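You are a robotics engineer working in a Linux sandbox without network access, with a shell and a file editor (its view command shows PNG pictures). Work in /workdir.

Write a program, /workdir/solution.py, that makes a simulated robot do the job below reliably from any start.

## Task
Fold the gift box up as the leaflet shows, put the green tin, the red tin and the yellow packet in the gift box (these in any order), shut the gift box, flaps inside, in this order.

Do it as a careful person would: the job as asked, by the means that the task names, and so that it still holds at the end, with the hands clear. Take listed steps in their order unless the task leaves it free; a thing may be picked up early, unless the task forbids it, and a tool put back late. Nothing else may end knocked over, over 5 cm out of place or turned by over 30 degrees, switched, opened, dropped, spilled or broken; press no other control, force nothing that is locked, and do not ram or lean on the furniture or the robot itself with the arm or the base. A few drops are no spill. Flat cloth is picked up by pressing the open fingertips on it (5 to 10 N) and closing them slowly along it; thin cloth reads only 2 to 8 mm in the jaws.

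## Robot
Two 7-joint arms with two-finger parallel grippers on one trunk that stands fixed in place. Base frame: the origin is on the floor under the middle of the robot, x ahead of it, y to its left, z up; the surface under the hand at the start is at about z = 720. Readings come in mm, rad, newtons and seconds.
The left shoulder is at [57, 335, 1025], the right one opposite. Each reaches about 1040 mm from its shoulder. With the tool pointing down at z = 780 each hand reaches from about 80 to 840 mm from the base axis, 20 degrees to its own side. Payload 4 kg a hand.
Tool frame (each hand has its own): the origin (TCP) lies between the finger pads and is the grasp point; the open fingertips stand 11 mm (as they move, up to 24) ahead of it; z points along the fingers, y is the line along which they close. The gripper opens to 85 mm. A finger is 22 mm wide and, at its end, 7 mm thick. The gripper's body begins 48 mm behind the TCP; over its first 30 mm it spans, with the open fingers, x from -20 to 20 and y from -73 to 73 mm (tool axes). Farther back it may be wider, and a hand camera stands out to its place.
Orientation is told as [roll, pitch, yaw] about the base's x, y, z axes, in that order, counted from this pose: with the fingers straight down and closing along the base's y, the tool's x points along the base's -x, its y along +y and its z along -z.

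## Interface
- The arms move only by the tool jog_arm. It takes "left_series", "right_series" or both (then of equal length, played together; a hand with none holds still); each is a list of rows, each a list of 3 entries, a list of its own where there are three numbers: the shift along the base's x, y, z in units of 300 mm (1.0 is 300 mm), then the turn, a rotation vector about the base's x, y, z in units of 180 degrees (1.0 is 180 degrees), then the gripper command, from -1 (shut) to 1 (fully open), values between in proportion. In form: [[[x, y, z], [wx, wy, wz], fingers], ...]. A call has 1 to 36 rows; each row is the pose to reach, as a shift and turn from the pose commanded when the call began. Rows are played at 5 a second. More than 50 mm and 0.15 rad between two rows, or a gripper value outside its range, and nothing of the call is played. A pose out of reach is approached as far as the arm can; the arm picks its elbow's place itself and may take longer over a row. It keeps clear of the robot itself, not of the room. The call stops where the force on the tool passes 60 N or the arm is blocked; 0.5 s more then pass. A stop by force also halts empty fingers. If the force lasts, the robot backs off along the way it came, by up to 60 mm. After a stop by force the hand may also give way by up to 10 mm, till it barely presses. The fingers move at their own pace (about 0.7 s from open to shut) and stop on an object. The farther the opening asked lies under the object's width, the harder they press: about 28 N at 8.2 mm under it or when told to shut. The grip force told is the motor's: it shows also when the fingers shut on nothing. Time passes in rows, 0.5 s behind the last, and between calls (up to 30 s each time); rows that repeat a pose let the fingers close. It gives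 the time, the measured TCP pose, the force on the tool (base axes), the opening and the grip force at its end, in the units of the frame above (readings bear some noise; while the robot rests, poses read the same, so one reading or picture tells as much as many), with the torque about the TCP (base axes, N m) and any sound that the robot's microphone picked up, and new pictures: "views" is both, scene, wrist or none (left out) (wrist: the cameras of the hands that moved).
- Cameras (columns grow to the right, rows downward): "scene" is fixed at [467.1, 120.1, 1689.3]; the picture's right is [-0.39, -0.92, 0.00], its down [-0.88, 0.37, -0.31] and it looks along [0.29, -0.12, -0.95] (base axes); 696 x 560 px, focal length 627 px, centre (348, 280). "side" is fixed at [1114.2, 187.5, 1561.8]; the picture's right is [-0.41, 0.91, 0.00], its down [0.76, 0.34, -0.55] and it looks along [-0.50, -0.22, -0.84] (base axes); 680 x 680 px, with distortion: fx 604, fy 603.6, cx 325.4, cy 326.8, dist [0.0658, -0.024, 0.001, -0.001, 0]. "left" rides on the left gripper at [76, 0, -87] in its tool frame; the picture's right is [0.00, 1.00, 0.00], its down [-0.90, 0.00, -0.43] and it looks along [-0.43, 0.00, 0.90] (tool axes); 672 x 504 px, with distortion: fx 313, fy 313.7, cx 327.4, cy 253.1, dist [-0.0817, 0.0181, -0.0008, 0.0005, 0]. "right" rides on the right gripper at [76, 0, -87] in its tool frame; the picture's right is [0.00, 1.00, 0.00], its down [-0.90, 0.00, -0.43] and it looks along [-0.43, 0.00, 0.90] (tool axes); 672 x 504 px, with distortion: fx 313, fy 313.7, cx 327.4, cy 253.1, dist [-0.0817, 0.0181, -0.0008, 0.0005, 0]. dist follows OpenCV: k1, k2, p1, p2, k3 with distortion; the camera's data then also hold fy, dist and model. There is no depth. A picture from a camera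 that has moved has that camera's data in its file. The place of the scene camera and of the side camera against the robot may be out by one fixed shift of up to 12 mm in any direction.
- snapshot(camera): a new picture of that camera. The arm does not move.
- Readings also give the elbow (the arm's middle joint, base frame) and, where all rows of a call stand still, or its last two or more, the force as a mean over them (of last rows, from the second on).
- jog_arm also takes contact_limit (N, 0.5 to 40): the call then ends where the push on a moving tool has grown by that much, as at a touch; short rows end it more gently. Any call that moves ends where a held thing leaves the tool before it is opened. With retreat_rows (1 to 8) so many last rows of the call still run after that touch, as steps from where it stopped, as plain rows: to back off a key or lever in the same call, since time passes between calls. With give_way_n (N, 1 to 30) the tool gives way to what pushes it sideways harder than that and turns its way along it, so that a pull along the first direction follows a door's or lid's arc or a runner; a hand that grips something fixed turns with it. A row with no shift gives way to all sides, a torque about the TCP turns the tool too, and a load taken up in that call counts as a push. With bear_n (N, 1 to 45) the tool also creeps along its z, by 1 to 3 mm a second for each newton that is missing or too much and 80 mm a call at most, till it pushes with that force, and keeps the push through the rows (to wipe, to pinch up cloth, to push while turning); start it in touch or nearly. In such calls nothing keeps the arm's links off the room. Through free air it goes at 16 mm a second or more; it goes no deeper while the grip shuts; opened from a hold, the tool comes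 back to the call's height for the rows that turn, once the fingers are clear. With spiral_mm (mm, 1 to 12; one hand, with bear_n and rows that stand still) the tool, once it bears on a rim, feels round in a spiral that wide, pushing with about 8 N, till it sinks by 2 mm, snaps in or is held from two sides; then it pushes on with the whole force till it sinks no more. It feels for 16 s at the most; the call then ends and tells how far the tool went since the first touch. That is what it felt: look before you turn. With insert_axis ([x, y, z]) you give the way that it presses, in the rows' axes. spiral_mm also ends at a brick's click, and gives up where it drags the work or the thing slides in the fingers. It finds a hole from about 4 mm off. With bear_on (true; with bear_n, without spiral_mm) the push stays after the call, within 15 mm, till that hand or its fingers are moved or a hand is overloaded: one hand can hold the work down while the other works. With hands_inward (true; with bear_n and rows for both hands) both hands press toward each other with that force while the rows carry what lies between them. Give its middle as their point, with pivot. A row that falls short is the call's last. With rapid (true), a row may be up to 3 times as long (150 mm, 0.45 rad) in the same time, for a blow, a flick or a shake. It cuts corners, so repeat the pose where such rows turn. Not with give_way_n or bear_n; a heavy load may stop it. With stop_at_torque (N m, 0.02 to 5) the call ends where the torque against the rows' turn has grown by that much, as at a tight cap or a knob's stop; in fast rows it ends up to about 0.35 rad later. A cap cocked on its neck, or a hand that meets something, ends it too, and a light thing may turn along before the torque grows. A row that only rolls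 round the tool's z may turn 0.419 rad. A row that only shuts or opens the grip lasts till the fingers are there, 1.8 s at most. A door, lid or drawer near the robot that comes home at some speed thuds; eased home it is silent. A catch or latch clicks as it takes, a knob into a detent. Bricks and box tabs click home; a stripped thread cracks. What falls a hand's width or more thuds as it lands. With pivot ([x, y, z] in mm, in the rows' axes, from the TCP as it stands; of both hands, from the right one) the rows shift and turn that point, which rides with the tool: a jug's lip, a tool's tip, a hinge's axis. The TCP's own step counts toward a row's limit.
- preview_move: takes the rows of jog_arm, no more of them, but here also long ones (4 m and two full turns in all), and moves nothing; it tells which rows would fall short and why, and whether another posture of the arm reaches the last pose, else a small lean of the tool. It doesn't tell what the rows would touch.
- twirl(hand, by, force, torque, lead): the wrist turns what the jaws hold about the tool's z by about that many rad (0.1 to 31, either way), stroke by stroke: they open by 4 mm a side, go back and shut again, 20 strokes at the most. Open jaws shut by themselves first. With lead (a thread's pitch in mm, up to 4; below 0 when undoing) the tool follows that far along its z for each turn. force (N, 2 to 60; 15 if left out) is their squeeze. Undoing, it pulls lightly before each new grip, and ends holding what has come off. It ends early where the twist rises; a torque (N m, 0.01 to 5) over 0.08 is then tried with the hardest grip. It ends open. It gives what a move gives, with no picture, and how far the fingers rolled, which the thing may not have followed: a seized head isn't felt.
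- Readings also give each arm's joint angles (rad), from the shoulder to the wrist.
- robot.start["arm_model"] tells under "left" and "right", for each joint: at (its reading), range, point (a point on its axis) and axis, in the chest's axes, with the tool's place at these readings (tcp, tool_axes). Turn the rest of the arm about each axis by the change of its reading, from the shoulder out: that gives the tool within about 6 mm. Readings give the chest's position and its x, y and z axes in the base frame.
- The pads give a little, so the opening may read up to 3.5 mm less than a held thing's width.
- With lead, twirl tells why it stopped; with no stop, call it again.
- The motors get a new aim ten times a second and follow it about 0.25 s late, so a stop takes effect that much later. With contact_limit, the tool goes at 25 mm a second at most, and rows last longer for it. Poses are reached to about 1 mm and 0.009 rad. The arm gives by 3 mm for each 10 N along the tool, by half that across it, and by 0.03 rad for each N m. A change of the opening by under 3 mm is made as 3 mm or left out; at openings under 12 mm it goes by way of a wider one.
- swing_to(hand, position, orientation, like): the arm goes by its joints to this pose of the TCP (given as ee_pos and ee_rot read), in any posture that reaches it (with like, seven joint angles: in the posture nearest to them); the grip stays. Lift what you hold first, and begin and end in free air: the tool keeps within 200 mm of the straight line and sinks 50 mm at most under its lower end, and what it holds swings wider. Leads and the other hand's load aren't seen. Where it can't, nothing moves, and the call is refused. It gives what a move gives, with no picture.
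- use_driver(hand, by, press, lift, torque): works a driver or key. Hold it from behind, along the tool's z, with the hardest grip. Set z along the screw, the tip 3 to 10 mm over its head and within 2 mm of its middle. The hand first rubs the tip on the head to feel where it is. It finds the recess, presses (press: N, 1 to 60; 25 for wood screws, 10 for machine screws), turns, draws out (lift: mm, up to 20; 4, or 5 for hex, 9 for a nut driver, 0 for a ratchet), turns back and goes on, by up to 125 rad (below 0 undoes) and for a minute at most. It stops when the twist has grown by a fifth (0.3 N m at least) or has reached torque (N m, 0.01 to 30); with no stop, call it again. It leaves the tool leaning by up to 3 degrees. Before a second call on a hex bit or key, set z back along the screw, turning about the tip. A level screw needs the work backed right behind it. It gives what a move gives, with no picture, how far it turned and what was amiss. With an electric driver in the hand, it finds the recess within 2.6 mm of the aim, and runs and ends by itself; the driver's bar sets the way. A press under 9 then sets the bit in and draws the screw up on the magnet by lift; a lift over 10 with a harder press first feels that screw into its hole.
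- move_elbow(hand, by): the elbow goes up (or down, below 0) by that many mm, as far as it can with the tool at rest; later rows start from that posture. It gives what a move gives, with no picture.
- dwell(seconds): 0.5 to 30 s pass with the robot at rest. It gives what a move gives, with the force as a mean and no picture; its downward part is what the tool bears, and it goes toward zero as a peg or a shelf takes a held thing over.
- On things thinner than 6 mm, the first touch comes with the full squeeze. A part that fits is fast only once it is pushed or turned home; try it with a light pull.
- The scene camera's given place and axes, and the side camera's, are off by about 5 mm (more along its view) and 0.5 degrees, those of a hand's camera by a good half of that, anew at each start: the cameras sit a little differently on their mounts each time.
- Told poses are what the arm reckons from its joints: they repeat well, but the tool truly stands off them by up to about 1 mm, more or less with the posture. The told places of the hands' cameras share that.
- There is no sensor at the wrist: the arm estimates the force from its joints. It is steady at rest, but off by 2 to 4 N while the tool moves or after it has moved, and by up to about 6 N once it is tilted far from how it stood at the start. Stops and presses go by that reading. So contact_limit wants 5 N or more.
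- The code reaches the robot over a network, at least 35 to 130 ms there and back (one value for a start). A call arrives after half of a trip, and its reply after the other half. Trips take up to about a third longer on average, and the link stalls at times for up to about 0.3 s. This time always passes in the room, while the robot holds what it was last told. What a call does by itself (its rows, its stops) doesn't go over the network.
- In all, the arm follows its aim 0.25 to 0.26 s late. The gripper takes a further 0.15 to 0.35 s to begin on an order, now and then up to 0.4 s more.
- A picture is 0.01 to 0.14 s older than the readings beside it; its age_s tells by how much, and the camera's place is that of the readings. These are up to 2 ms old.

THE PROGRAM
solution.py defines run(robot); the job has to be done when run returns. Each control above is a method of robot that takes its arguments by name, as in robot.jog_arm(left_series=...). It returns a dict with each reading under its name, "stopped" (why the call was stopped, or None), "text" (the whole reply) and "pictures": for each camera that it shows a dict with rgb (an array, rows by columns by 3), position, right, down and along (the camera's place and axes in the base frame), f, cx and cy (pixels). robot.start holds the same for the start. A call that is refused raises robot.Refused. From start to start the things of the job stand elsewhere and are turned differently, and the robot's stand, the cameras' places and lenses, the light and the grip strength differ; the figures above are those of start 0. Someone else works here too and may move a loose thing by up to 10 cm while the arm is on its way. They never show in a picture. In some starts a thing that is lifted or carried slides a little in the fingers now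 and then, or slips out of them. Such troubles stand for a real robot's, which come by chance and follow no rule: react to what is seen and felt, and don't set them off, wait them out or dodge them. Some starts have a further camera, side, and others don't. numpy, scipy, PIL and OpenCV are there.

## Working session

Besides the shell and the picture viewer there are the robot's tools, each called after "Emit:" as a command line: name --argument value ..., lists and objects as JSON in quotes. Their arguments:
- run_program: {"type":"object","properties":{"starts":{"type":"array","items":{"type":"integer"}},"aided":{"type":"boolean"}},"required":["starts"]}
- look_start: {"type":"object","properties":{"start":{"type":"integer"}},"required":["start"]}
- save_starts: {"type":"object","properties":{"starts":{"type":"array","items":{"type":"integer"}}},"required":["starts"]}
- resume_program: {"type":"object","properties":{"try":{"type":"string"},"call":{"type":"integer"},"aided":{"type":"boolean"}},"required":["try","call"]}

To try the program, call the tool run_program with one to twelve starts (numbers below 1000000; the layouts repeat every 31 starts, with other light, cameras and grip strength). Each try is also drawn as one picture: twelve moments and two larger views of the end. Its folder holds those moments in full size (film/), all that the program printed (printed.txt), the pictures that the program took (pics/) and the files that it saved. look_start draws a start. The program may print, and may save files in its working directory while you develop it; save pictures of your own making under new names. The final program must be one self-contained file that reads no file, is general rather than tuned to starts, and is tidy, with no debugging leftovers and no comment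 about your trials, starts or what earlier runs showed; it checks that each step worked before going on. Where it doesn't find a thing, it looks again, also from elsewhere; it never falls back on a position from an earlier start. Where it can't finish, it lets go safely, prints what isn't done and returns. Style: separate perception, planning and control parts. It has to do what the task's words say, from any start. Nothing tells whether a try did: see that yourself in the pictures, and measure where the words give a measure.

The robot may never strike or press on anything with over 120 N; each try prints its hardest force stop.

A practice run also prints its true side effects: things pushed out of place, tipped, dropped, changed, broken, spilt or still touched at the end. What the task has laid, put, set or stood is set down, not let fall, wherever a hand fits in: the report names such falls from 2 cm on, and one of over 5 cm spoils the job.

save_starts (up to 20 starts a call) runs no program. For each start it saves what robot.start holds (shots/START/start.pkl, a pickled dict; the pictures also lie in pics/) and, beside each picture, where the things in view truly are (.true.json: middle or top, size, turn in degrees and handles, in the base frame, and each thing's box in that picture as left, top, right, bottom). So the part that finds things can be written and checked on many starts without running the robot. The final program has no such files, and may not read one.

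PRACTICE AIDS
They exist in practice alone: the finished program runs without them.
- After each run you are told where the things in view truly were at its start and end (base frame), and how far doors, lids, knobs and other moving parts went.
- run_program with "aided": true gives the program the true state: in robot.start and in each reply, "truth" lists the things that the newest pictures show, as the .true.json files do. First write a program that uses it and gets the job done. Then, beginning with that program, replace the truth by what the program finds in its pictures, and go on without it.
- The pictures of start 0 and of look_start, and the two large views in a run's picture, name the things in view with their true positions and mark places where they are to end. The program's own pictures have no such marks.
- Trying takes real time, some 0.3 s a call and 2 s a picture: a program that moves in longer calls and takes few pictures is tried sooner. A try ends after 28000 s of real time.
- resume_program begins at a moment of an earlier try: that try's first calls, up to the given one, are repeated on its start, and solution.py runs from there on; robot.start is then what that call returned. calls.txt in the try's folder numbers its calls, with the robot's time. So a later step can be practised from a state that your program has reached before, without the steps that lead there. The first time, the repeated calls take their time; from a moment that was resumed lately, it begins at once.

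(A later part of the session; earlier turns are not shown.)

```bash
cd /workdir && for s in 633053 751884 701661; do echo == $s; grep '^#' runs/060_start$s/log.txt | head -60; done
```

```text
== 633053
# CAL True ['scene', 'right', 'left', 'side'] 613,-198,194 edge 438.0
# ITEM e1 green tin [748. 128. 726.] [-209. -284.]
# ITEM e2 red tin [654. 109. 726.] [-113. -287.]
# ITEM e3 yellow packet [556.  88. 726.] [ -13. -291.]
# TRY fold the near side 1 [18]
# GLANCE e4 True 613,-198,194
# GLANCE e5 True 613,-198,194
# READ e6 [53] fold the near side True 619,-197,195 NS=88 NBE=-15 NFE=-15
# TRY slide the box 1 [53]
# GLANCE e7 True 619,-197,195
# READ e8 [72] slide the box True 527,-221,180 
# TRY fold the far side 1 [72]
# GLANCE e9 True 527,-221,180
# GLANCE e10 True 527,-221,180
# READ e11 [106] fold the far side True 525,-222,180 FS=87 FBE=-14 FFE=-14
# TRY fold the near back ear 1 [106]
# GLANCE e12 True 525,-222,180
# GLANCE e13 True 525,-222,180
# READ e14 [137] fold the near back ear True 526,-223,180 NBE=89
# TRY fold the far back ear 1 [137]
# GLANCE e15 True 526,-223,180
# GLANCE e16 True 526,-223,180
# READ e17 [168] fold the far back ear True 526,-224,179 FBE=94
# TRY fold the far front ear 1 [168]
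# GLANCE e18 True 526,-224,179
# GLANCE e19 True 526,-224,179
# READ e20 [198] fold the far front ear True 527,-223,179 FFE=89
# TRY fold the near front ear 1 [198]
# GLANCE e21 True 527,-223,179
# GLANCE e22 True 527,-223,179
# READ e23 [228] fold the near front ear True 528,-223,179 NFE=86
# TRY raise the inner wall 1 [228]
# GLANCE e24 True 528,-223,179
# GLANCE e25 True 528,-223,179
# READ e26 [261] raise the inner wall True 528,-224,179 front=0 top=70
# TRY raise the front wall 1 [261]
# GLANCE e27 True 528,-224,179
# GLANCE e28 True 528,-224,179
# READ e29 [291] raise the front wall True 529,-224,179 front=26 top=74
# TRY lock the front wall 1 [291]
# GLANCE e30 True 529,-224,179
# GLANCE e31 True 529,-224,179
# [310] heard: click, click
# READ e32 [324] lock the front wall True 528,-223,180 front=89 top=180
# ITEM e33 green tin [749. 127. 726.] [-222. -349.]
# ITEM e34 red tin [656. 110. 726.] [-130. -332.]
# ITEM e35 yellow packet [557.  90. 726.] [ -31. -313.]
# TRY slide the box 1 [324]
# GLANCE e36 True 528,-223,180
# READ e37 [343] slide the box True 528,-74,180 
# TRY fold the near wing 1 [343]
# GLANCE e38 True 528,-74,180
# GLANCE e39 True 528,-74,180
# READ e40 [378] fold the near wing True 533,-76,180 NW=98
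# TRY fold the far wing 1 [378]
# GLANCE e41 True 533,-76,180
# GLANCE e42 True 533,-76,180
# READ e43 [413] fold the far wing True 534,-77,180 FW=96
# TRY fold the flap 1 [413]
# GLANCE e44 True 534,-77,180
== 751884
# CAL True ['scene', 'right', 'left', 'side'] 636,-271,142 edge 488.0
# ITEM e1 green tin [776.  86. 726.] [ 111. -367.]
# ITEM e2 red tin [680.  90. 726.] [ 188. -310.]
# ITEM e3 yellow packet [580.  95. 726.] [ 270. -253.]
# TRY fold the near side 1 [19]
# GLANCE e4 True 636,-271,142
# GLANCE e5 True 636,-271,142
# READ e6 [53] fold the near side True 638,-272,142 NS=89 NBE=-18 NFE=-17
# TRY slide the box 1 [53]
# GLANCE e7 True 638,-272,142
# READ e8 [72] slide the box True 578,-220,180 
# TRY fold the far side 1 [72]
# GLANCE e9 True 578,-220,180
# GLANCE e10 True 578,-220,180
# READ e11 [107] fold the far side True 579,-221,179 FS=88 FBE=-14 FFE=-13
# TRY fold the near back ear 1 [107]
# GLANCE e12 True 579,-221,179
# GLANCE e13 True 579,-221,179
# READ e14 [139] fold the near back ear True 580,-222,179 NBE=90
# TRY fold the far back ear 1 [139]
# GLANCE e15 True 580,-222,179
# GLANCE e16 True 580,-222,179
# READ e17 [170] fold the far back ear True 580,-223,179 FBE=90
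# TRY fold the far front ear 1 [170]
# GLANCE e18 True 580,-223,179
# GLANCE e19 True 580,-223,179
# READ e20 [202] fold the far front ear True 582,-225,179 FFE=92
# TRY fold the near front ear 1 [202]
# GLANCE e21 True 582,-225,179
# GLANCE e22 True 582,-225,179
# READ e23 [232] fold the near front ear True 582,-225,179 NFE=87
# TRY raise the inner wall 1 [232]
# GLANCE e24 True 582,-225,179
# GLANCE e25 True 582,-225,179
# READ e26 [265] raise the inner wall True 583,-226,179 front=-1 top=72
# TRY raise the front wall 1 [265]
# GLANCE e27 True 583,-226,179
# GLANCE e28 True 583,-226,179
# READ e29 [295] raise the front wall True 583,-226,179 front=30 top=74
# TRY lock the front wall 1 [295]
# GLANCE e30 True 583,-226,179
# GLANCE e31 True 583,-226,179
# [312] STOP stopped in row 36 (left hand): the held thing left the tool; the commanded pose is now the measured one
# [315] heard: click, click
# READ e32 [330] lock the front wall True 583,-225,179 front=90 top=177
# ITEM e33 green tin [775.  86. 726.] [-188. -314.]
# ITEM e34 red tin [681.  90. 726.] [ -94. -317.]
# ITEM e35 yellow packet [580.  94. 726.] [   7. -320.]
# TRY slide the box 1 [330]
# GLANCE e36 True 583,-225,179
# READ e37 [349] slide the box True 578,-75,179 
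# TRY fold the near wing 1 [349]
# GLANCE e38 True 578,-75,179
# GLANCE e39 True 578,-75,179
# READ e40 [384] fold the near wing True 582,-77,180 NW=93
# TRY fold the far wing 1 [384]
# GLANCE e41 True 582,-77,180
# GLANCE e42 True 582,-77,180
# READ e43 [419] fold the far wing True 583,-79,180 FW=100
# TRY fold the flap 1 [419]
== 701661
# CAL True ['scene', 'right', 'left'] 609,-256,204 edge 438.0
# ITEM e1 green tin [536. 142. 726.] [ -98. -393.]
# ITEM e2 red tin [629. 116. 726.] [-172. -332.]
# ITEM e3 yellow packet [724.  88. 726.] [-247. -267.]
# TRY fold the near side 1 [16]
# GLANCE e4 True 609,-256,204
# GLANCE e5 True 609,-256,204
# READ e6 [48] fold the near side True 617,-255,205 NS=88 NBE=-16 NFE=-16
# TRY slide the box 1 [48]
# GLANCE e7 True 617,-255,205
# READ e8 [65] slide the box True 527,-220,180 
# TRY fold the far side 1 [65]
# GLANCE e9 True 527,-220,180
# GLANCE e10 True 527,-220,180
# READ e11 [97] fold the far side True 526,-221,180 FS=88 FBE=-14 FFE=-12
# TRY fold the near back ear 1 [97]
# GLANCE e12 True 526,-221,180
# GLANCE e13 True 526,-221,180
# READ e14 [126] fold the near back ear True 527,-222,180 NBE=91
# TRY fold the far back ear 1 [126]
# GLANCE e15 True 527,-222,180
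# GLANCE e16 True 527,-222,180
# READ e17 [154] fold the far back ear True 527,-223,180 FBE=90
# TRY fold the far front ear 1 [154]
# GLANCE e18 True 527,-223,180
# GLANCE e19 True 527,-223,180
# READ e20 [181] fold the far front ear True 526,-222,181 FFE=91
# TRY fold the near front ear 1 [181]
# GLANCE e21 True 526,-222,181
# GLANCE e22 True 526,-222,181
# READ e23 [208] fold the near front ear True 527,-222,181 NFE=82
# TRY raise the inner wall 1 [208]
# GLANCE e24 True 527,-222,181
# GLANCE e25 True 527,-222,181
# READ e26 [238] raise the inner wall True 527,-223,181 front=-3 top=74
# TRY raise the front wall 1 [238]
# GLANCE e27 True 527,-223,181
# GLANCE e28 True 527,-223,181
# READ e29 [265] raise the front wall True 528,-223,181 front=32 top=58
# TRY lock the front wall 1 [265]
# GLANCE e30 True 528,-223,181
# GLANCE e31 True 528,-223,181
# [280] STOP stopped in row 36 (left hand): the held thing left the tool; the commanded pose is now the measured one
# [283] heard: click, click
# READ e32 [296] lock the front wall True 527,-223,181 front=89 top=179
# ITEM e33 green tin [535. 143. 726.] [ -17. -366.]
# ITEM e34 red tin [626. 116. 726.] [-107. -337.]
# ITEM e35 yellow packet [724.  85. 726.] [-204. -303.]
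# TRY slide the box 1 [296]
# GLANCE e36 True 527,-223,181
# READ e37 [313] slide the box True 528,-75,180 
# TRY fold the near wing 1 [313]
# GLANCE e38 True 528,-75,180
# GLANCE e39 True 528,-75,180
# READ e40 [346] fold the near wing True 530,-77,181 NW=99
# TRY fold the far wing 1 [346]
# GLANCE e41 True 530,-77,181
# GLANCE e42 True 530,-77,181
# READ e43 [378] fold the far wing True 530,-78,181 FW=97
# TRY fold the flap 1 [378]
```

View /workdir/dev/a.png

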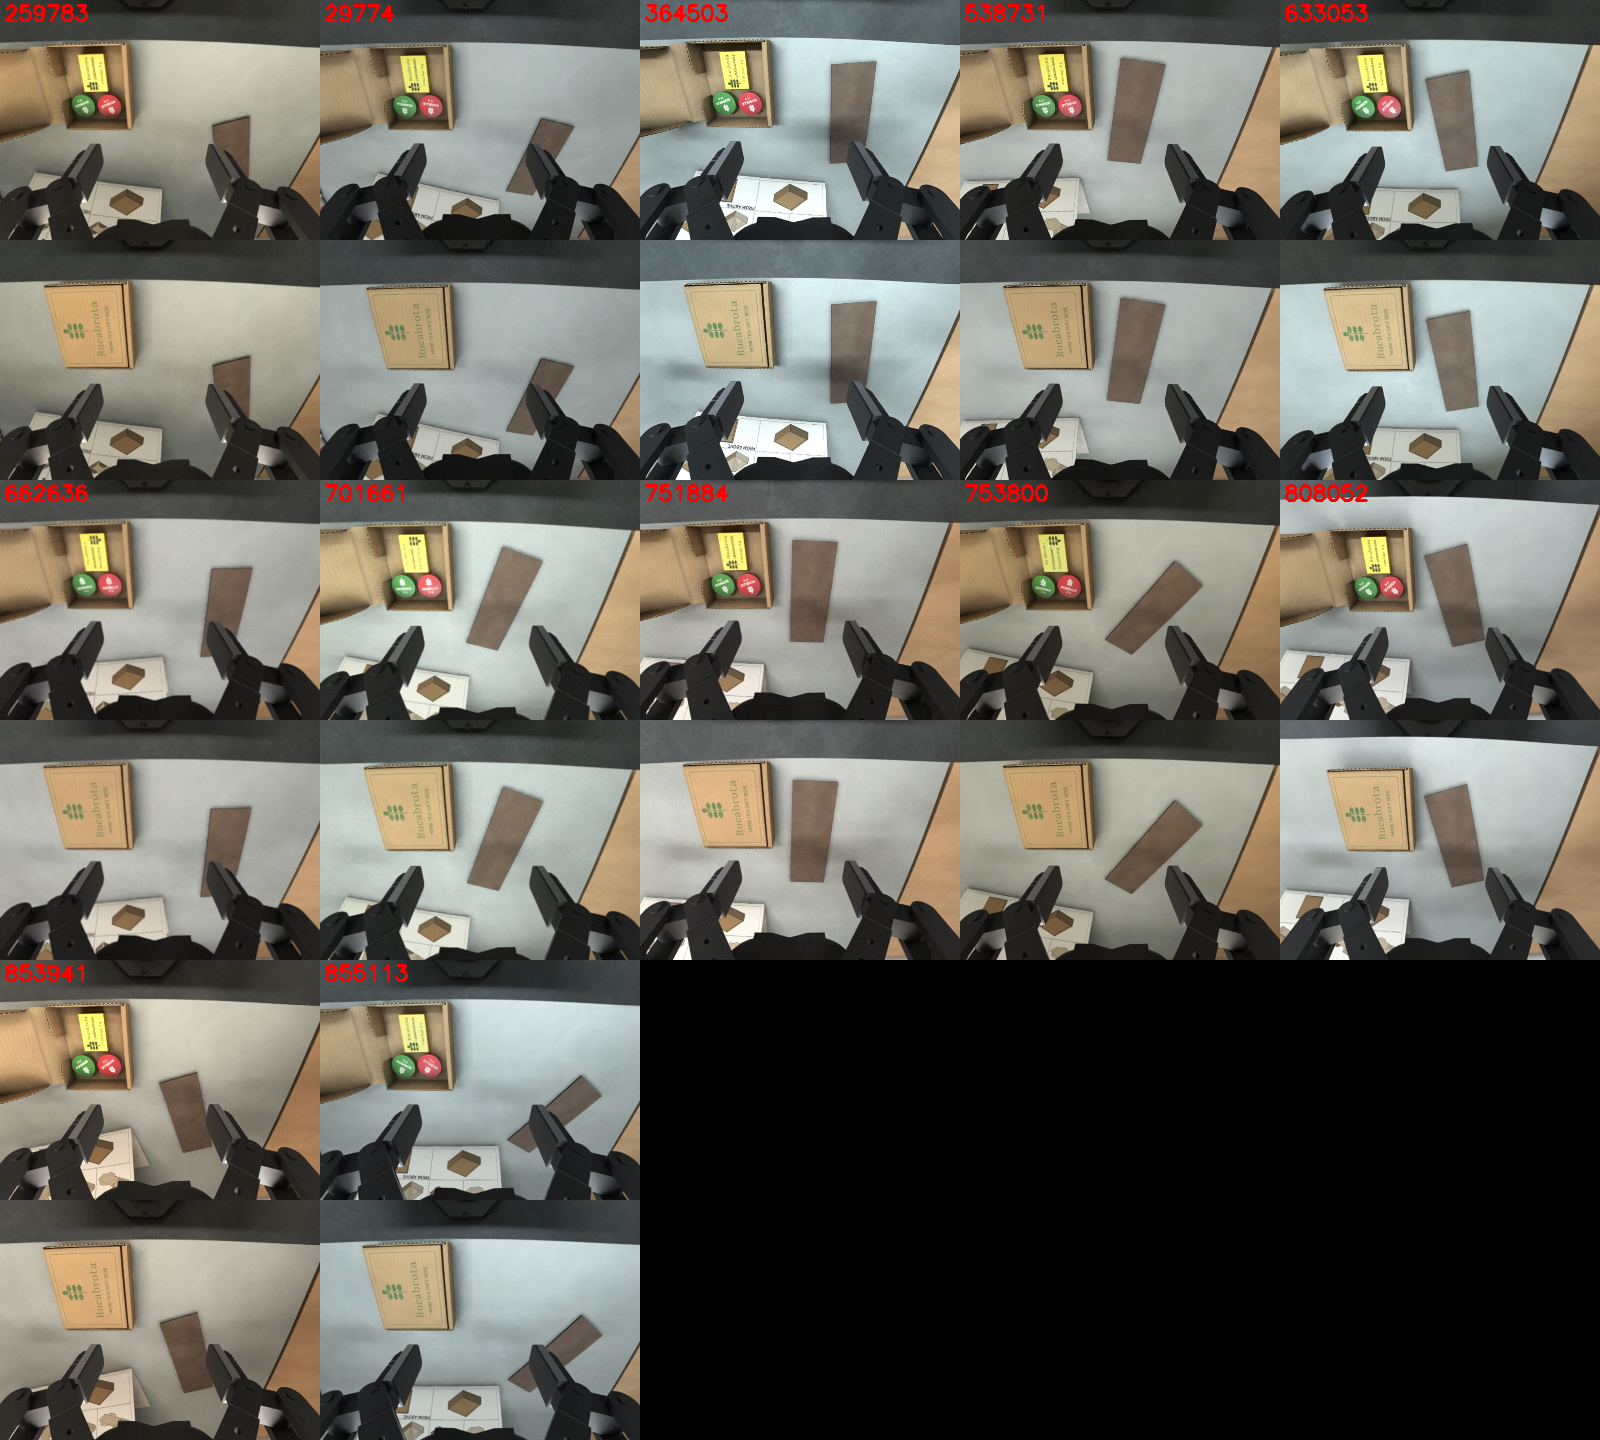

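```bash
cd /workdir && for s in 633053 751884 701661; do echo == $s; grep '^#' runs/060_start$s/log.txt | tail -n +60 | grep -v GLANCE; done; cat dev/ends.py
```

```text
== 633053
# READ e46 [448] fold the flap True 535,-77,180 flap=56
# TRY raise the lid 1 [448]
# READ e49 [479] raise the lid True 535,-78,180 back=37
# TRY put the green tin in 1 [479]
# ITEM e50 green tin [749. 128. 726.] [-214. -205.]
# ITEM e51 red tin [656. 108. 726.] [-121. -186.]
# ITEM e52 yellow packet [555.  87. 726.] [ -20. -165.]
# ITEM e53 green tin [747. 127. 726.] [-212. -204.]
# ITEM e54 red tin [653. 108. 726.] [-118. -186.]
# ITEM e55 yellow packet [555.  90. 726.] [ -20. -168.]
# ITEM e56 green tin [746. 127. 726.] [-211. -204.]
# ITEM e57 red tin [652. 108. 726.] [-117. -186.]
# ITEM e58 yellow packet [555.  90. 726.] [ -20. -168.]
# READ e60 [507] put the green tin in True 535,-78,180 
# ITEM e61 green tin [530. -79. 723.] [5. 1.]
# ITEM e62 red tin [655. 108. 726.] [-120. -186.]
# ITEM e63 yellow packet [556.  88. 726.] [ -21. -166.]
# TRY put the green tin in 2 [507]
# ITEM e64 green tin [530. -79. 723.] [5. 1.]
# ITEM e65 red tin [655. 108. 726.] [-120. -186.]
# ITEM e66 yellow packet [556.  88. 726.] [ -21. -166.]
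# ITEM e67 green tin [531. -79. 723.] [4. 2.]
# ITEM e68 red tin [655. 109. 726.] [-120. -186.]
# ITEM e69 yellow packet [556.  89. 726.] [ -21. -167.]
# ITEM e70 green tin [531. -80. 723.] [4. 2.]
# ITEM e71 red tin [656. 109. 726.] [-121. -187.]
# ITEM e72 yellow packet [557.  89. 726.] [ -22. -167.]
# READ e73 [530] put the green tin in True 535,-78,180 
# ITEM e74 green tin [ 579. -118.  723.] [-44.  40.]
# TRY put the red tin in 1 [530]
# ITEM e75 red tin [656. 108. 726.] [-120. -186.]
# ITEM e76 green tin [ 579. -118.  723.] [-44.  40.]
# ITEM e77 yellow packet [555.  87. 726.] [ -20. -164.]
# ITEM e78 red tin [654. 108. 726.] [-118. -186.]
# ITEM e79 green tin [ 579. -118.  723.] [-44.  40.]
# ITEM e80 yellow packet [555.  89. 726.] [ -20. -167.]
# ITEM e81 red tin [653. 108. 726.] [-118. -185.]
# ITEM e82 green tin [ 580. -117.  723.] [-45.  40.]
# ITEM e83 yellow packet [555.  90. 726.] [ -20. -168.]
# While trying to put the red tin in: the red tin is not in the fingers
# READ e84 [554] put the red tin in True 535,-78,180 
# ITEM e85 red tin [735. 129. 726.] [-200. -207.]
# TRY put the red tin in 2 [554]
# ITEM e86 red tin [735. 129. 726.] [-200. -207.]
# ITEM e87 green tin [ 580. -118.  723.] [-44.  40.]
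# ITEM e88 yellow packet [555.  87. 726.] [ -20. -165.]
# ITEM e89 red tin [733. 130. 726.] [-198. -207.]
# ITEM e90 green tin [ 579. -117.  723.] [-44.  40.]
# ITEM e91 yellow packet [555.  90. 726.] [ -20. -168.]
# ITEM e92 red tin [732. 128. 726.] [-197. -206.]
# ITEM e93 green tin [ 580. -118.  723.] [-45.  40.]
# ITEM e94 yellow packet [554.  90. 726.] [ -19. -168.]
# READ e96 [582] put the red tin in True 535,-78,180 
# ITEM e97 red tin [531. -80. 723.] [4. 2.]
# ITEM e98 green tin [ 579. -118.  723.] [-44.  40.]
# ITEM e99 yellow packet [555.  87. 726.] [ -20. -165.]
# TRY put the red tin in 3 [582]
# ITEM e100 red tin [531. -80. 723.] [4. 2.]
# ITEM e101 green tin [ 579. -118.  723.] [-44.  40.]
# ITEM e102 yellow packet [555.  87. 726.] [ -20. -165.]
# ITEM e103 red tin [531. -78. 723.] [4. 0.]
# ITEM e104 green tin [ 580. -117.  723.] [-45.  39.]
# ITEM e105 yellow packet [555.  88. 726.] [ -20. -166.]
# ITEM e106 red tin [532. -79. 723.] [4. 1.]
# ITEM e107 green tin [ 580. -117.  723.] [-45.  39.]
# ITEM e108 yellow packet [562.  96. 726.] [ -27. -174.]
# READ e109 [605] put the red tin in True 535,-78,180 
# ITEM e110 red tin [580. -55. 723.] [-45. -23.]
# TRY put the yellow packet in 1 [605]
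# ITEM e111 yellow packet [555.  87. 726.] [ -20. -165.]
# ITEM e112 green tin [ 580. -118.  723.] [-44.  40.]
# ITEM e113 red tin [580. -55. 723.] [-45. -23.]
# ITEM e114 yellow packet [556.  89. 726.] [ -21. -167.]
# ITEM e115 green tin [ 580. -118.  723.] [-44.  41.]
# ITEM e116 red tin [580. -54. 723.] [-45. -24.]
# ITEM e117 yellow packet [556.  89. 726.] [ -21. -167.]
# ITEM e118 green tin [ 580. -118.  723.] [-45.  40.]
# ITEM e119 red tin [582. -55. 723.] [-46. -23.]
# READ e121 [633] put the yellow packet in True 535,-78,180 
# ITEM e122 yellow packet [505. -80. 723.] [30.  2.]
# TRY shut the lid 1 [633]
# READ e125 [670] shut the lid True 536,-76,180 back=87 lid=105
== 751884
# TRY fold the flap 1 [419]
# READ e46 [454] fold the flap True 585,-79,180 flap=56
# TRY raise the lid 1 [454]
# READ e49 [485] raise the lid True 585,-80,180 back=37
# TRY put the green tin in 1 [485]
# ITEM e50 green tin [776.  86. 726.] [-189. -167.]
# ITEM e51 red tin [681.  89. 726.] [ -94. -170.]
# ITEM e52 yellow packet [580.  94. 726.] [   7. -174.]
# ITEM e53 green tin [776.  88. 726.] [-189. -170.]
# ITEM e54 red tin [680.  93. 726.] [ -93. -174.]
# ITEM e55 yellow packet [580.  95. 726.] [   6. -175.]
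# ITEM e56 green tin [776.  88. 726.] [-189. -169.]
# ITEM e57 red tin [680.  92. 726.] [ -93. -173.]
# ITEM e58 yellow packet [580.  95. 726.] [   7. -175.]
# READ e60 [513] put the green tin in True 585,-80,180 
# ITEM e61 green tin [579. -81. 723.] [6. 1.]
# ITEM e62 red tin [680.  89. 726.] [ -94. -170.]
# ITEM e63 yellow packet [579.  94. 726.] [   7. -174.]
# TRY put the green tin in 2 [513]
# ITEM e64 green tin [579. -81. 723.] [6. 1.]
# ITEM e65 red tin [680.  89. 726.] [ -94. -170.]
# ITEM e66 yellow packet [579.  94. 726.] [   7. -174.]
# ITEM e67 green tin [581. -80. 723.] [5. 0.]
# ITEM e68 red tin [682.  91. 726.] [ -95. -172.]
# ITEM e69 yellow packet [581.  96. 726.] [   5. -176.]
# ITEM e70 green tin [581. -81. 723.] [4. 0.]
# ITEM e71 red tin [682.  91. 726.] [ -96. -172.]
# ITEM e72 yellow packet [581.  95. 726.] [   5. -175.]
# READ e73 [536] put the green tin in True 585,-80,180 
# ITEM e74 green tin [ 628. -121.  723.] [-43.  40.]
# TRY put the red tin in 1 [536]
# ITEM e75 red tin [680.  90. 726.] [ -94. -171.]
# ITEM e76 green tin [ 628. -121.  723.] [-43.  40.]
# ITEM e77 yellow packet [579.  93. 726.] [   7. -174.]
# ITEM e78 red tin [680.  92. 726.] [ -94. -173.]
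# ITEM e79 green tin [ 627. -122.  723.] [-42.  42.]
# ITEM e80 yellow packet [581.  95. 726.] [   5. -176.]
# ITEM e81 red tin [680.  92. 726.] [ -94. -173.]
# ITEM e82 green tin [ 631. -134.  723.] [-47.  53.]
# ITEM e83 yellow packet [580.  95. 726.] [   6. -175.]
# READ e85 [564] put the red tin in True 585,-80,180 
# ITEM e86 red tin [580. -82. 723.] [5. 2.]
# ITEM e87 green tin [ 628. -120.  723.] [-43.  40.]
# ITEM e88 yellow packet [580.  94. 726.] [   7. -175.]
# TRY put the red tin in 2 [564]
# ITEM e89 red tin [580. -82. 723.] [5. 2.]
# ITEM e90 green tin [ 628. -120.  723.] [-43.  40.]
# ITEM e91 yellow packet [580.  94. 726.] [   7. -175.]
# ITEM e92 red tin [582. -81. 723.] [3. 0.]
# ITEM e93 green tin [ 629. -118.  723.] [-44.  37.]
# ITEM e94 yellow packet [580.  95. 726.] [   7. -176.]
# ITEM e95 red tin [582. -80. 723.] [ 3. -0.]
# ITEM e96 green tin [ 629. -118.  723.] [-44.  38.]
# ITEM e97 yellow packet [575.  95. 726.] [  12. -175.]
# READ e98 [587] put the red tin in True 585,-80,180 
# ITEM e99 red tin [629. -56. 723.] [-44. -24.]
# TRY put the yellow packet in 1 [587]
# ITEM e100 yellow packet [580.  94. 726.] [   6. -175.]
# ITEM e101 green tin [ 628. -120.  723.] [-43.  40.]
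# ITEM e102 red tin [629. -56. 723.] [-44. -24.]
# ITEM e103 yellow packet [579.  95. 726.] [   7. -176.]
# ITEM e104 green tin [ 628. -131.  723.] [-43.  50.]
# ITEM e105 red tin [629. -57. 723.] [-44. -23.]
# ITEM e106 yellow packet [580.  95. 726.] [   7. -175.]
# ITEM e107 green tin [ 629. -119.  723.] [-44.  38.]
# ITEM e108 red tin [630. -58. 723.] [-45. -22.]
# While trying to put the yellow packet in: the yellow packet is not in the fingers
# READ e109 [611] put the yellow packet in True 585,-80,180 
# ITEM e110 yellow packet [601. 100. 726.] [ -15. -180.]
# TRY put the yellow packet in 2 [611]
# ITEM e111 yellow packet [601. 100. 726.] [ -15. -180.]
# ITEM e112 green tin [ 628. -120.  723.] [-43.  40.]
# ITEM e113 red tin [629. -57. 723.] [-44. -24.]
# ITEM e114 yellow packet [600.  99. 726.] [ -13. -180.]
# ITEM e115 green tin [ 628. -132.  723.] [-43.  51.]
# ITEM e116 red tin [629. -58. 723.] [-44. -23.]
# ITEM e117 yellow packet [600. 100. 726.] [ -14. -180.]
# ITEM e118 green tin [ 629. -119.  723.] [-44.  38.]
# ITEM e119 red tin [630. -58. 723.] [-44. -23.]
# READ e121 [639] put the yellow packet in True 585,-80,180 
# ITEM e122 yellow packet [552. -82. 723.] [33.  1.]
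# TRY shut the lid 1 [639]
# READ e125 [677] shut the lid True 585,-78,179 back=88 lid=103
== 701661
# TRY fold the flap 1 [378]
# READ e46 [410] fold the flap True 531,-79,181 flap=61
# TRY raise the lid 1 [410]
# READ e49 [438] raise the lid True 532,-80,181 back=41
# TRY put the green tin in 1 [438]
# ITEM e50 green tin [536. 143. 726.] [  -9. -222.]
# ITEM e51 red tin [628. 116. 726.] [-100. -193.]
# ITEM e52 yellow packet [725.  88. 726.] [-197. -163.]
# ITEM e53 green tin [537. 142. 726.] [ -10. -221.]
# ITEM e54 red tin [629. 115. 726.] [-101. -193.]
# ITEM e55 yellow packet [725.  90. 726.] [-197. -165.]
# ITEM e56 green tin [537. 142. 726.] [ -10. -221.]
# ITEM e57 red tin [627. 115. 726.] [ -99. -193.]
# ITEM e58 yellow packet [725.  90. 726.] [-197. -165.]
# READ e60 [462] put the green tin in True 532,-80,181 
# ITEM e61 green tin [527. -81. 723.] [5. 2.]
# ITEM e62 red tin [627. 116. 726.] [-100. -193.]
# ITEM e63 yellow packet [724.  88. 726.] [-196. -164.]
# TRY put the green tin in 2 [462]
# ITEM e64 green tin [527. -81. 723.] [5. 2.]
# ITEM e65 red tin [627. 116. 726.] [-100. -193.]
# ITEM e66 yellow packet [724.  88. 726.] [-196. -164.]
# ITEM e67 green tin [526. -83. 723.] [6. 3.]
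# ITEM e68 red tin [627. 116. 726.] [ -99. -193.]
# ITEM e69 yellow packet [721.  87. 726.] [-193. -162.]
# ITEM e70 green tin [526. -83. 723.] [6. 3.]
# ITEM e71 red tin [628. 117. 726.] [-101. -194.]
# ITEM e72 yellow packet [724.  88. 726.] [-196. -163.]
# READ e73 [482] put the green tin in True 532,-80,181 
# ITEM e74 green tin [ 576. -118.  723.] [-43.  39.]
# TRY put the red tin in 1 [482]
# ITEM e75 red tin [627. 116. 726.] [-100. -193.]
# ITEM e76 green tin [ 576. -118.  723.] [-43.  39.]
# ITEM e77 yellow packet [725.  89. 726.] [-197. -165.]
# ITEM e78 red tin [628. 115. 726.] [-100. -193.]
# ITEM e79 green tin [ 572. -128.  723.] [-39.  49.]
# ITEM e80 yellow packet [724.  87. 726.] [-196. -162.]
# ITEM e81 red tin [627. 114. 726.] [-100. -192.]
# ITEM e82 green tin [ 576. -119.  723.] [-44.  40.]
# ITEM e83 yellow packet [723.  87. 726.] [-194. -162.]
# READ e85 [506] put the red tin in True 532,-80,181 
# ITEM e86 red tin [529. -82. 723.] [3. 2.]
# ITEM e87 green tin [ 575. -117.  723.] [-43.  39.]
# ITEM e88 yellow packet [724.  88. 726.] [-195. -164.]
# TRY put the red tin in 2 [506]
# ITEM e89 red tin [529. -82. 723.] [3. 2.]
# ITEM e90 green tin [ 575. -117.  723.] [-43.  39.]
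# ITEM e91 yellow packet [724.  88. 726.] [-195. -164.]
# ITEM e92 red tin [527. -83. 723.] [5. 3.]
# ITEM e93 green tin [ 574. -119.  723.] [-42.  40.]
# ITEM e94 yellow packet [724.  88. 726.] [-196. -163.]
# ITEM e95 red tin [527. -82. 723.] [4. 2.]
# ITEM e96 green tin [ 574. -118.  723.] [-42.  39.]
# ITEM e97 yellow packet [723.  88. 726.] [-195. -163.]
# READ e98 [526] put the red tin in True 532,-79,181 
# ITEM e99 red tin [574. -55. 723.] [-43. -24.]
# TRY put the yellow packet in 1 [526]
# ITEM e100 yellow packet [724.  88. 726.] [-196. -163.]
# ITEM e101 green tin [ 577. -119.  723.] [-44.  40.]
# ITEM e102 red tin [574. -55. 723.] [-43. -24.]
# ITEM e103 yellow packet [725.  86. 726.] [-196. -161.]
# ITEM e104 green tin [ 577. -121.  723.] [-44.  43.]
# ITEM e105 red tin [575. -58. 723.] [-43. -20.]
# ITEM e106 yellow packet [723.  85. 726.] [-195. -160.]
# ITEM e107 green tin [ 576. -119.  723.] [-43.  40.]
# ITEM e108 red tin [574. -56. 723.] [-43. -22.]
# While trying to put the yellow packet in: the yellow packet is not where it was
# READ e109 [544] put the yellow packet in True 532,-80,181 
# ITEM e110 yellow packet [724.  86. 726.] [-196. -162.]
# TRY put the yellow packet in 2 [544]
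# ITEM e111 yellow packet [724.  86. 726.] [-196. -162.]
# ITEM e112 green tin [ 576. -118.  723.] [-44.  40.]
# ITEM e113 red tin [574. -55. 723.] [-43. -24.]
# ITEM e114 yellow packet [725.  85. 726.] [-197. -161.]
# ITEM e115 green tin [ 576. -121.  723.] [-44.  43.]
# ITEM e116 red tin [574. -58. 723.] [-43. -21.]
# ITEM e117 yellow packet [723.  85. 726.] [-195. -160.]
# ITEM e118 green tin [ 577. -119.  723.] [-45.  41.]
# ITEM e119 red tin [574. -56. 723.] [-43. -23.]
# READ e120 [564] put the yellow packet in True 532,-80,181 
# ITEM e121 yellow packet [681.  98. 726.] [-153. -174.]
# TRY put the yellow packet in 3 [564]
# ITEM e122 yellow packet [681.  98. 726.] [-153. -174.]
# ITEM e123 green tin [ 577. -118.  723.] [-44.  40.]
# ITEM e124 red tin [574. -54. 723.] [-43. -24.]
# ITEM e125 yellow packet [682.  96. 726.] [-154. -172.]
# ITEM e126 green tin [ 577. -123.  723.] [-45.  44.]
# ITEM e127 red tin [575. -58. 723.] [-44. -21.]
# ITEM e128 yellow packet [682.  97. 726.] [-154. -173.]
# ITEM e129 green tin [ 576. -119.  723.] [-43.  40.]
# ITEM e130 red tin [575. -57. 723.] [-43. -21.]
# READ e132 [588] put the yellow packet in True 532,-80,181 
# ITEM e133 yellow packet [502. -83. 723.] [29.  3.]
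# TRY shut the lid 1 [588]
# READ e136 [622] shut the lid True 531,-77,181 back=86 lid=105
"""Sheet of each try: the box before shutting and at the end (program's own wrist pictures)."""
import sys,glob,os,json,cv2,numpy as np
tiles=[]
for d in sorted(glob.glob(f'/workdir/runs/{sys.argv[1]}_start*')):
    fs=sorted((f for f in glob.glob(d+'/pics/*_left.png') if not os.path.basename(f).startswith('000')),key=lambda f:int(os.path.basename(f).split('_')[0]))
    col=[]
    for f in (fs[-3],fs[-1]):
        im=cv2.imread(f); col.append(cv2.resize(im,(320,240)))
    t=np.vstack(col); cv2.putText(t,d.split('start')[-1],(4,20),0,.7,(0,0,255),2); tiles.append(t)
n=5
while len(tiles)%n: tiles.append(np.zeros_like(tiles[0]))
cv2.imwrite('/workdir/dev/a.png',np.vstack([np.hstack(tiles[i:i+n]) for i in range(0,len(tiles),n)]))
```

```bash
cd /workdir && grep -n "not where it was" final.py; grep -n -B12 -A12 "not where it was" runs/060_start701661/log.txt | cut -c1-220
```

```text
1916:            raise Trouble(f"the {plan.item.name} is not where it was")
484-# ITEM e100 yellow packet [724.  88. 726.] [-196. -163.]
485-# ITEM e101 green tin [ 577. -119.  723.] [-44.  40.]
486-# ITEM e102 red tin [574. -55. 723.] [-43. -24.]
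487-[527] t=1266.3 jog_arm Rx9 | l p=529.0,50.0,980.0 F=-1.4,-1.1,0.9 w=85.1/0 | r p=379.3,-559.7,980.2 F=1.5,-0.3,-0.8 w=85.1/0 
488-[528] t=1274.6 swing_to left | l p=742.9,84.5,910.0 F=-1.7,0.3,1.6 w=85.1/0 | r p=379.4,-559.8,980.2 F=1.3,-0.3,-0.8 w=85.1/0 
489-# ITEM e103 yellow packet [725.  86. 726.] [-196. -161.]
490-# ITEM e104 green tin [ 577. -121.  723.] [-44.  43.]
491-# ITEM e105 red tin [575. -58. 723.] [-43. -20.]
492-[532] t=1276.6 jog_arm Lx5 | l p=766.6,74.3,823.2 F=-1.1,-0.8,0.1 w=36.0/0 | r p=379.3,-559.9,980.2 F=1.2,-0.2,-0.4 w=85.1/0 
493-# ITEM e106 yellow packet [723.  85. 726.] [-195. -160.]
494-# ITEM e107 green tin [ 576. -119.  723.] [-43.  40.]
495-# ITEM e108 red tin [574. -56. 723.] [-43. -22.]
496:# While trying to put the yellow packet in: the yellow packet is not where it was
497-[536] t=1279.4 jog_arm Lx8 | l p=761.1,75.5,882.5 F=-0.9,-0.5,0.3 w=56.0/0 | r p=379.3,-559.8,980.1 F=1.1,-0.2,-0.4 w=85.1/0 
498-[537] t=1280.3 jog_arm Lx1 | l p=743.4,82.9,910.3 F=0.6,-0.8,0.5 w=56.0/0 | r p=379.3,-559.8,980.1 F=1.0,0.2,-0.4 w=85.1/0 
499-[538] t=1284.1 jog_arm Lx12 | l p=380.7,359.9,979.7 F=-1.0,-1.5,0.1 w=56.0/0 | r p=379.3,-559.8,980.2 F=1.0,-1.2,-0.7 w=85.1/0 
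500-[539] t=1292.0 swing_to left | l p=529.1,50.3,979.9 F=-1.7,0.6,2.0 w=56.0/0 | r p=379.3,-559.8,980.1 F=-0.3,-1.1,-0.3 w=85.1/0 
501-[540] t=1294.4 jog_arm Rx9 | l p=529.2,50.4,979.9 F=-2.1,0.9,0.9 w=56.0/0 | r p=535.6,-279.1,980.2 F=1.0,-1.5,0.1 w=85.1/0 
502-[541] t=1295.7 jog_arm Lx1 Rx1 | l p=529.3,50.7,979.7 F=-1.9,1.3,0.7 w=84.8/0 | r p=535.6,-279.1,980.3 F=0.9,-1.8,0.1 w=85.1/0 
503-# READ e109 [544] put the yellow packet in True 532,-80,181 
504-# ITEM e110 yellow packet [724.  86. 726.] [-196. -162.]
505-# TRY put the yellow packet in 2 [544]
506-# ITEM e111 yellow packet [724.  86. 726.] [-196. -162.]
507-# ITEM e112 green tin [ 576. -118.  723.] [-44.  40.]
508-# ITEM e113 red tin [574. -55. 723.] [-43. -24.]
```

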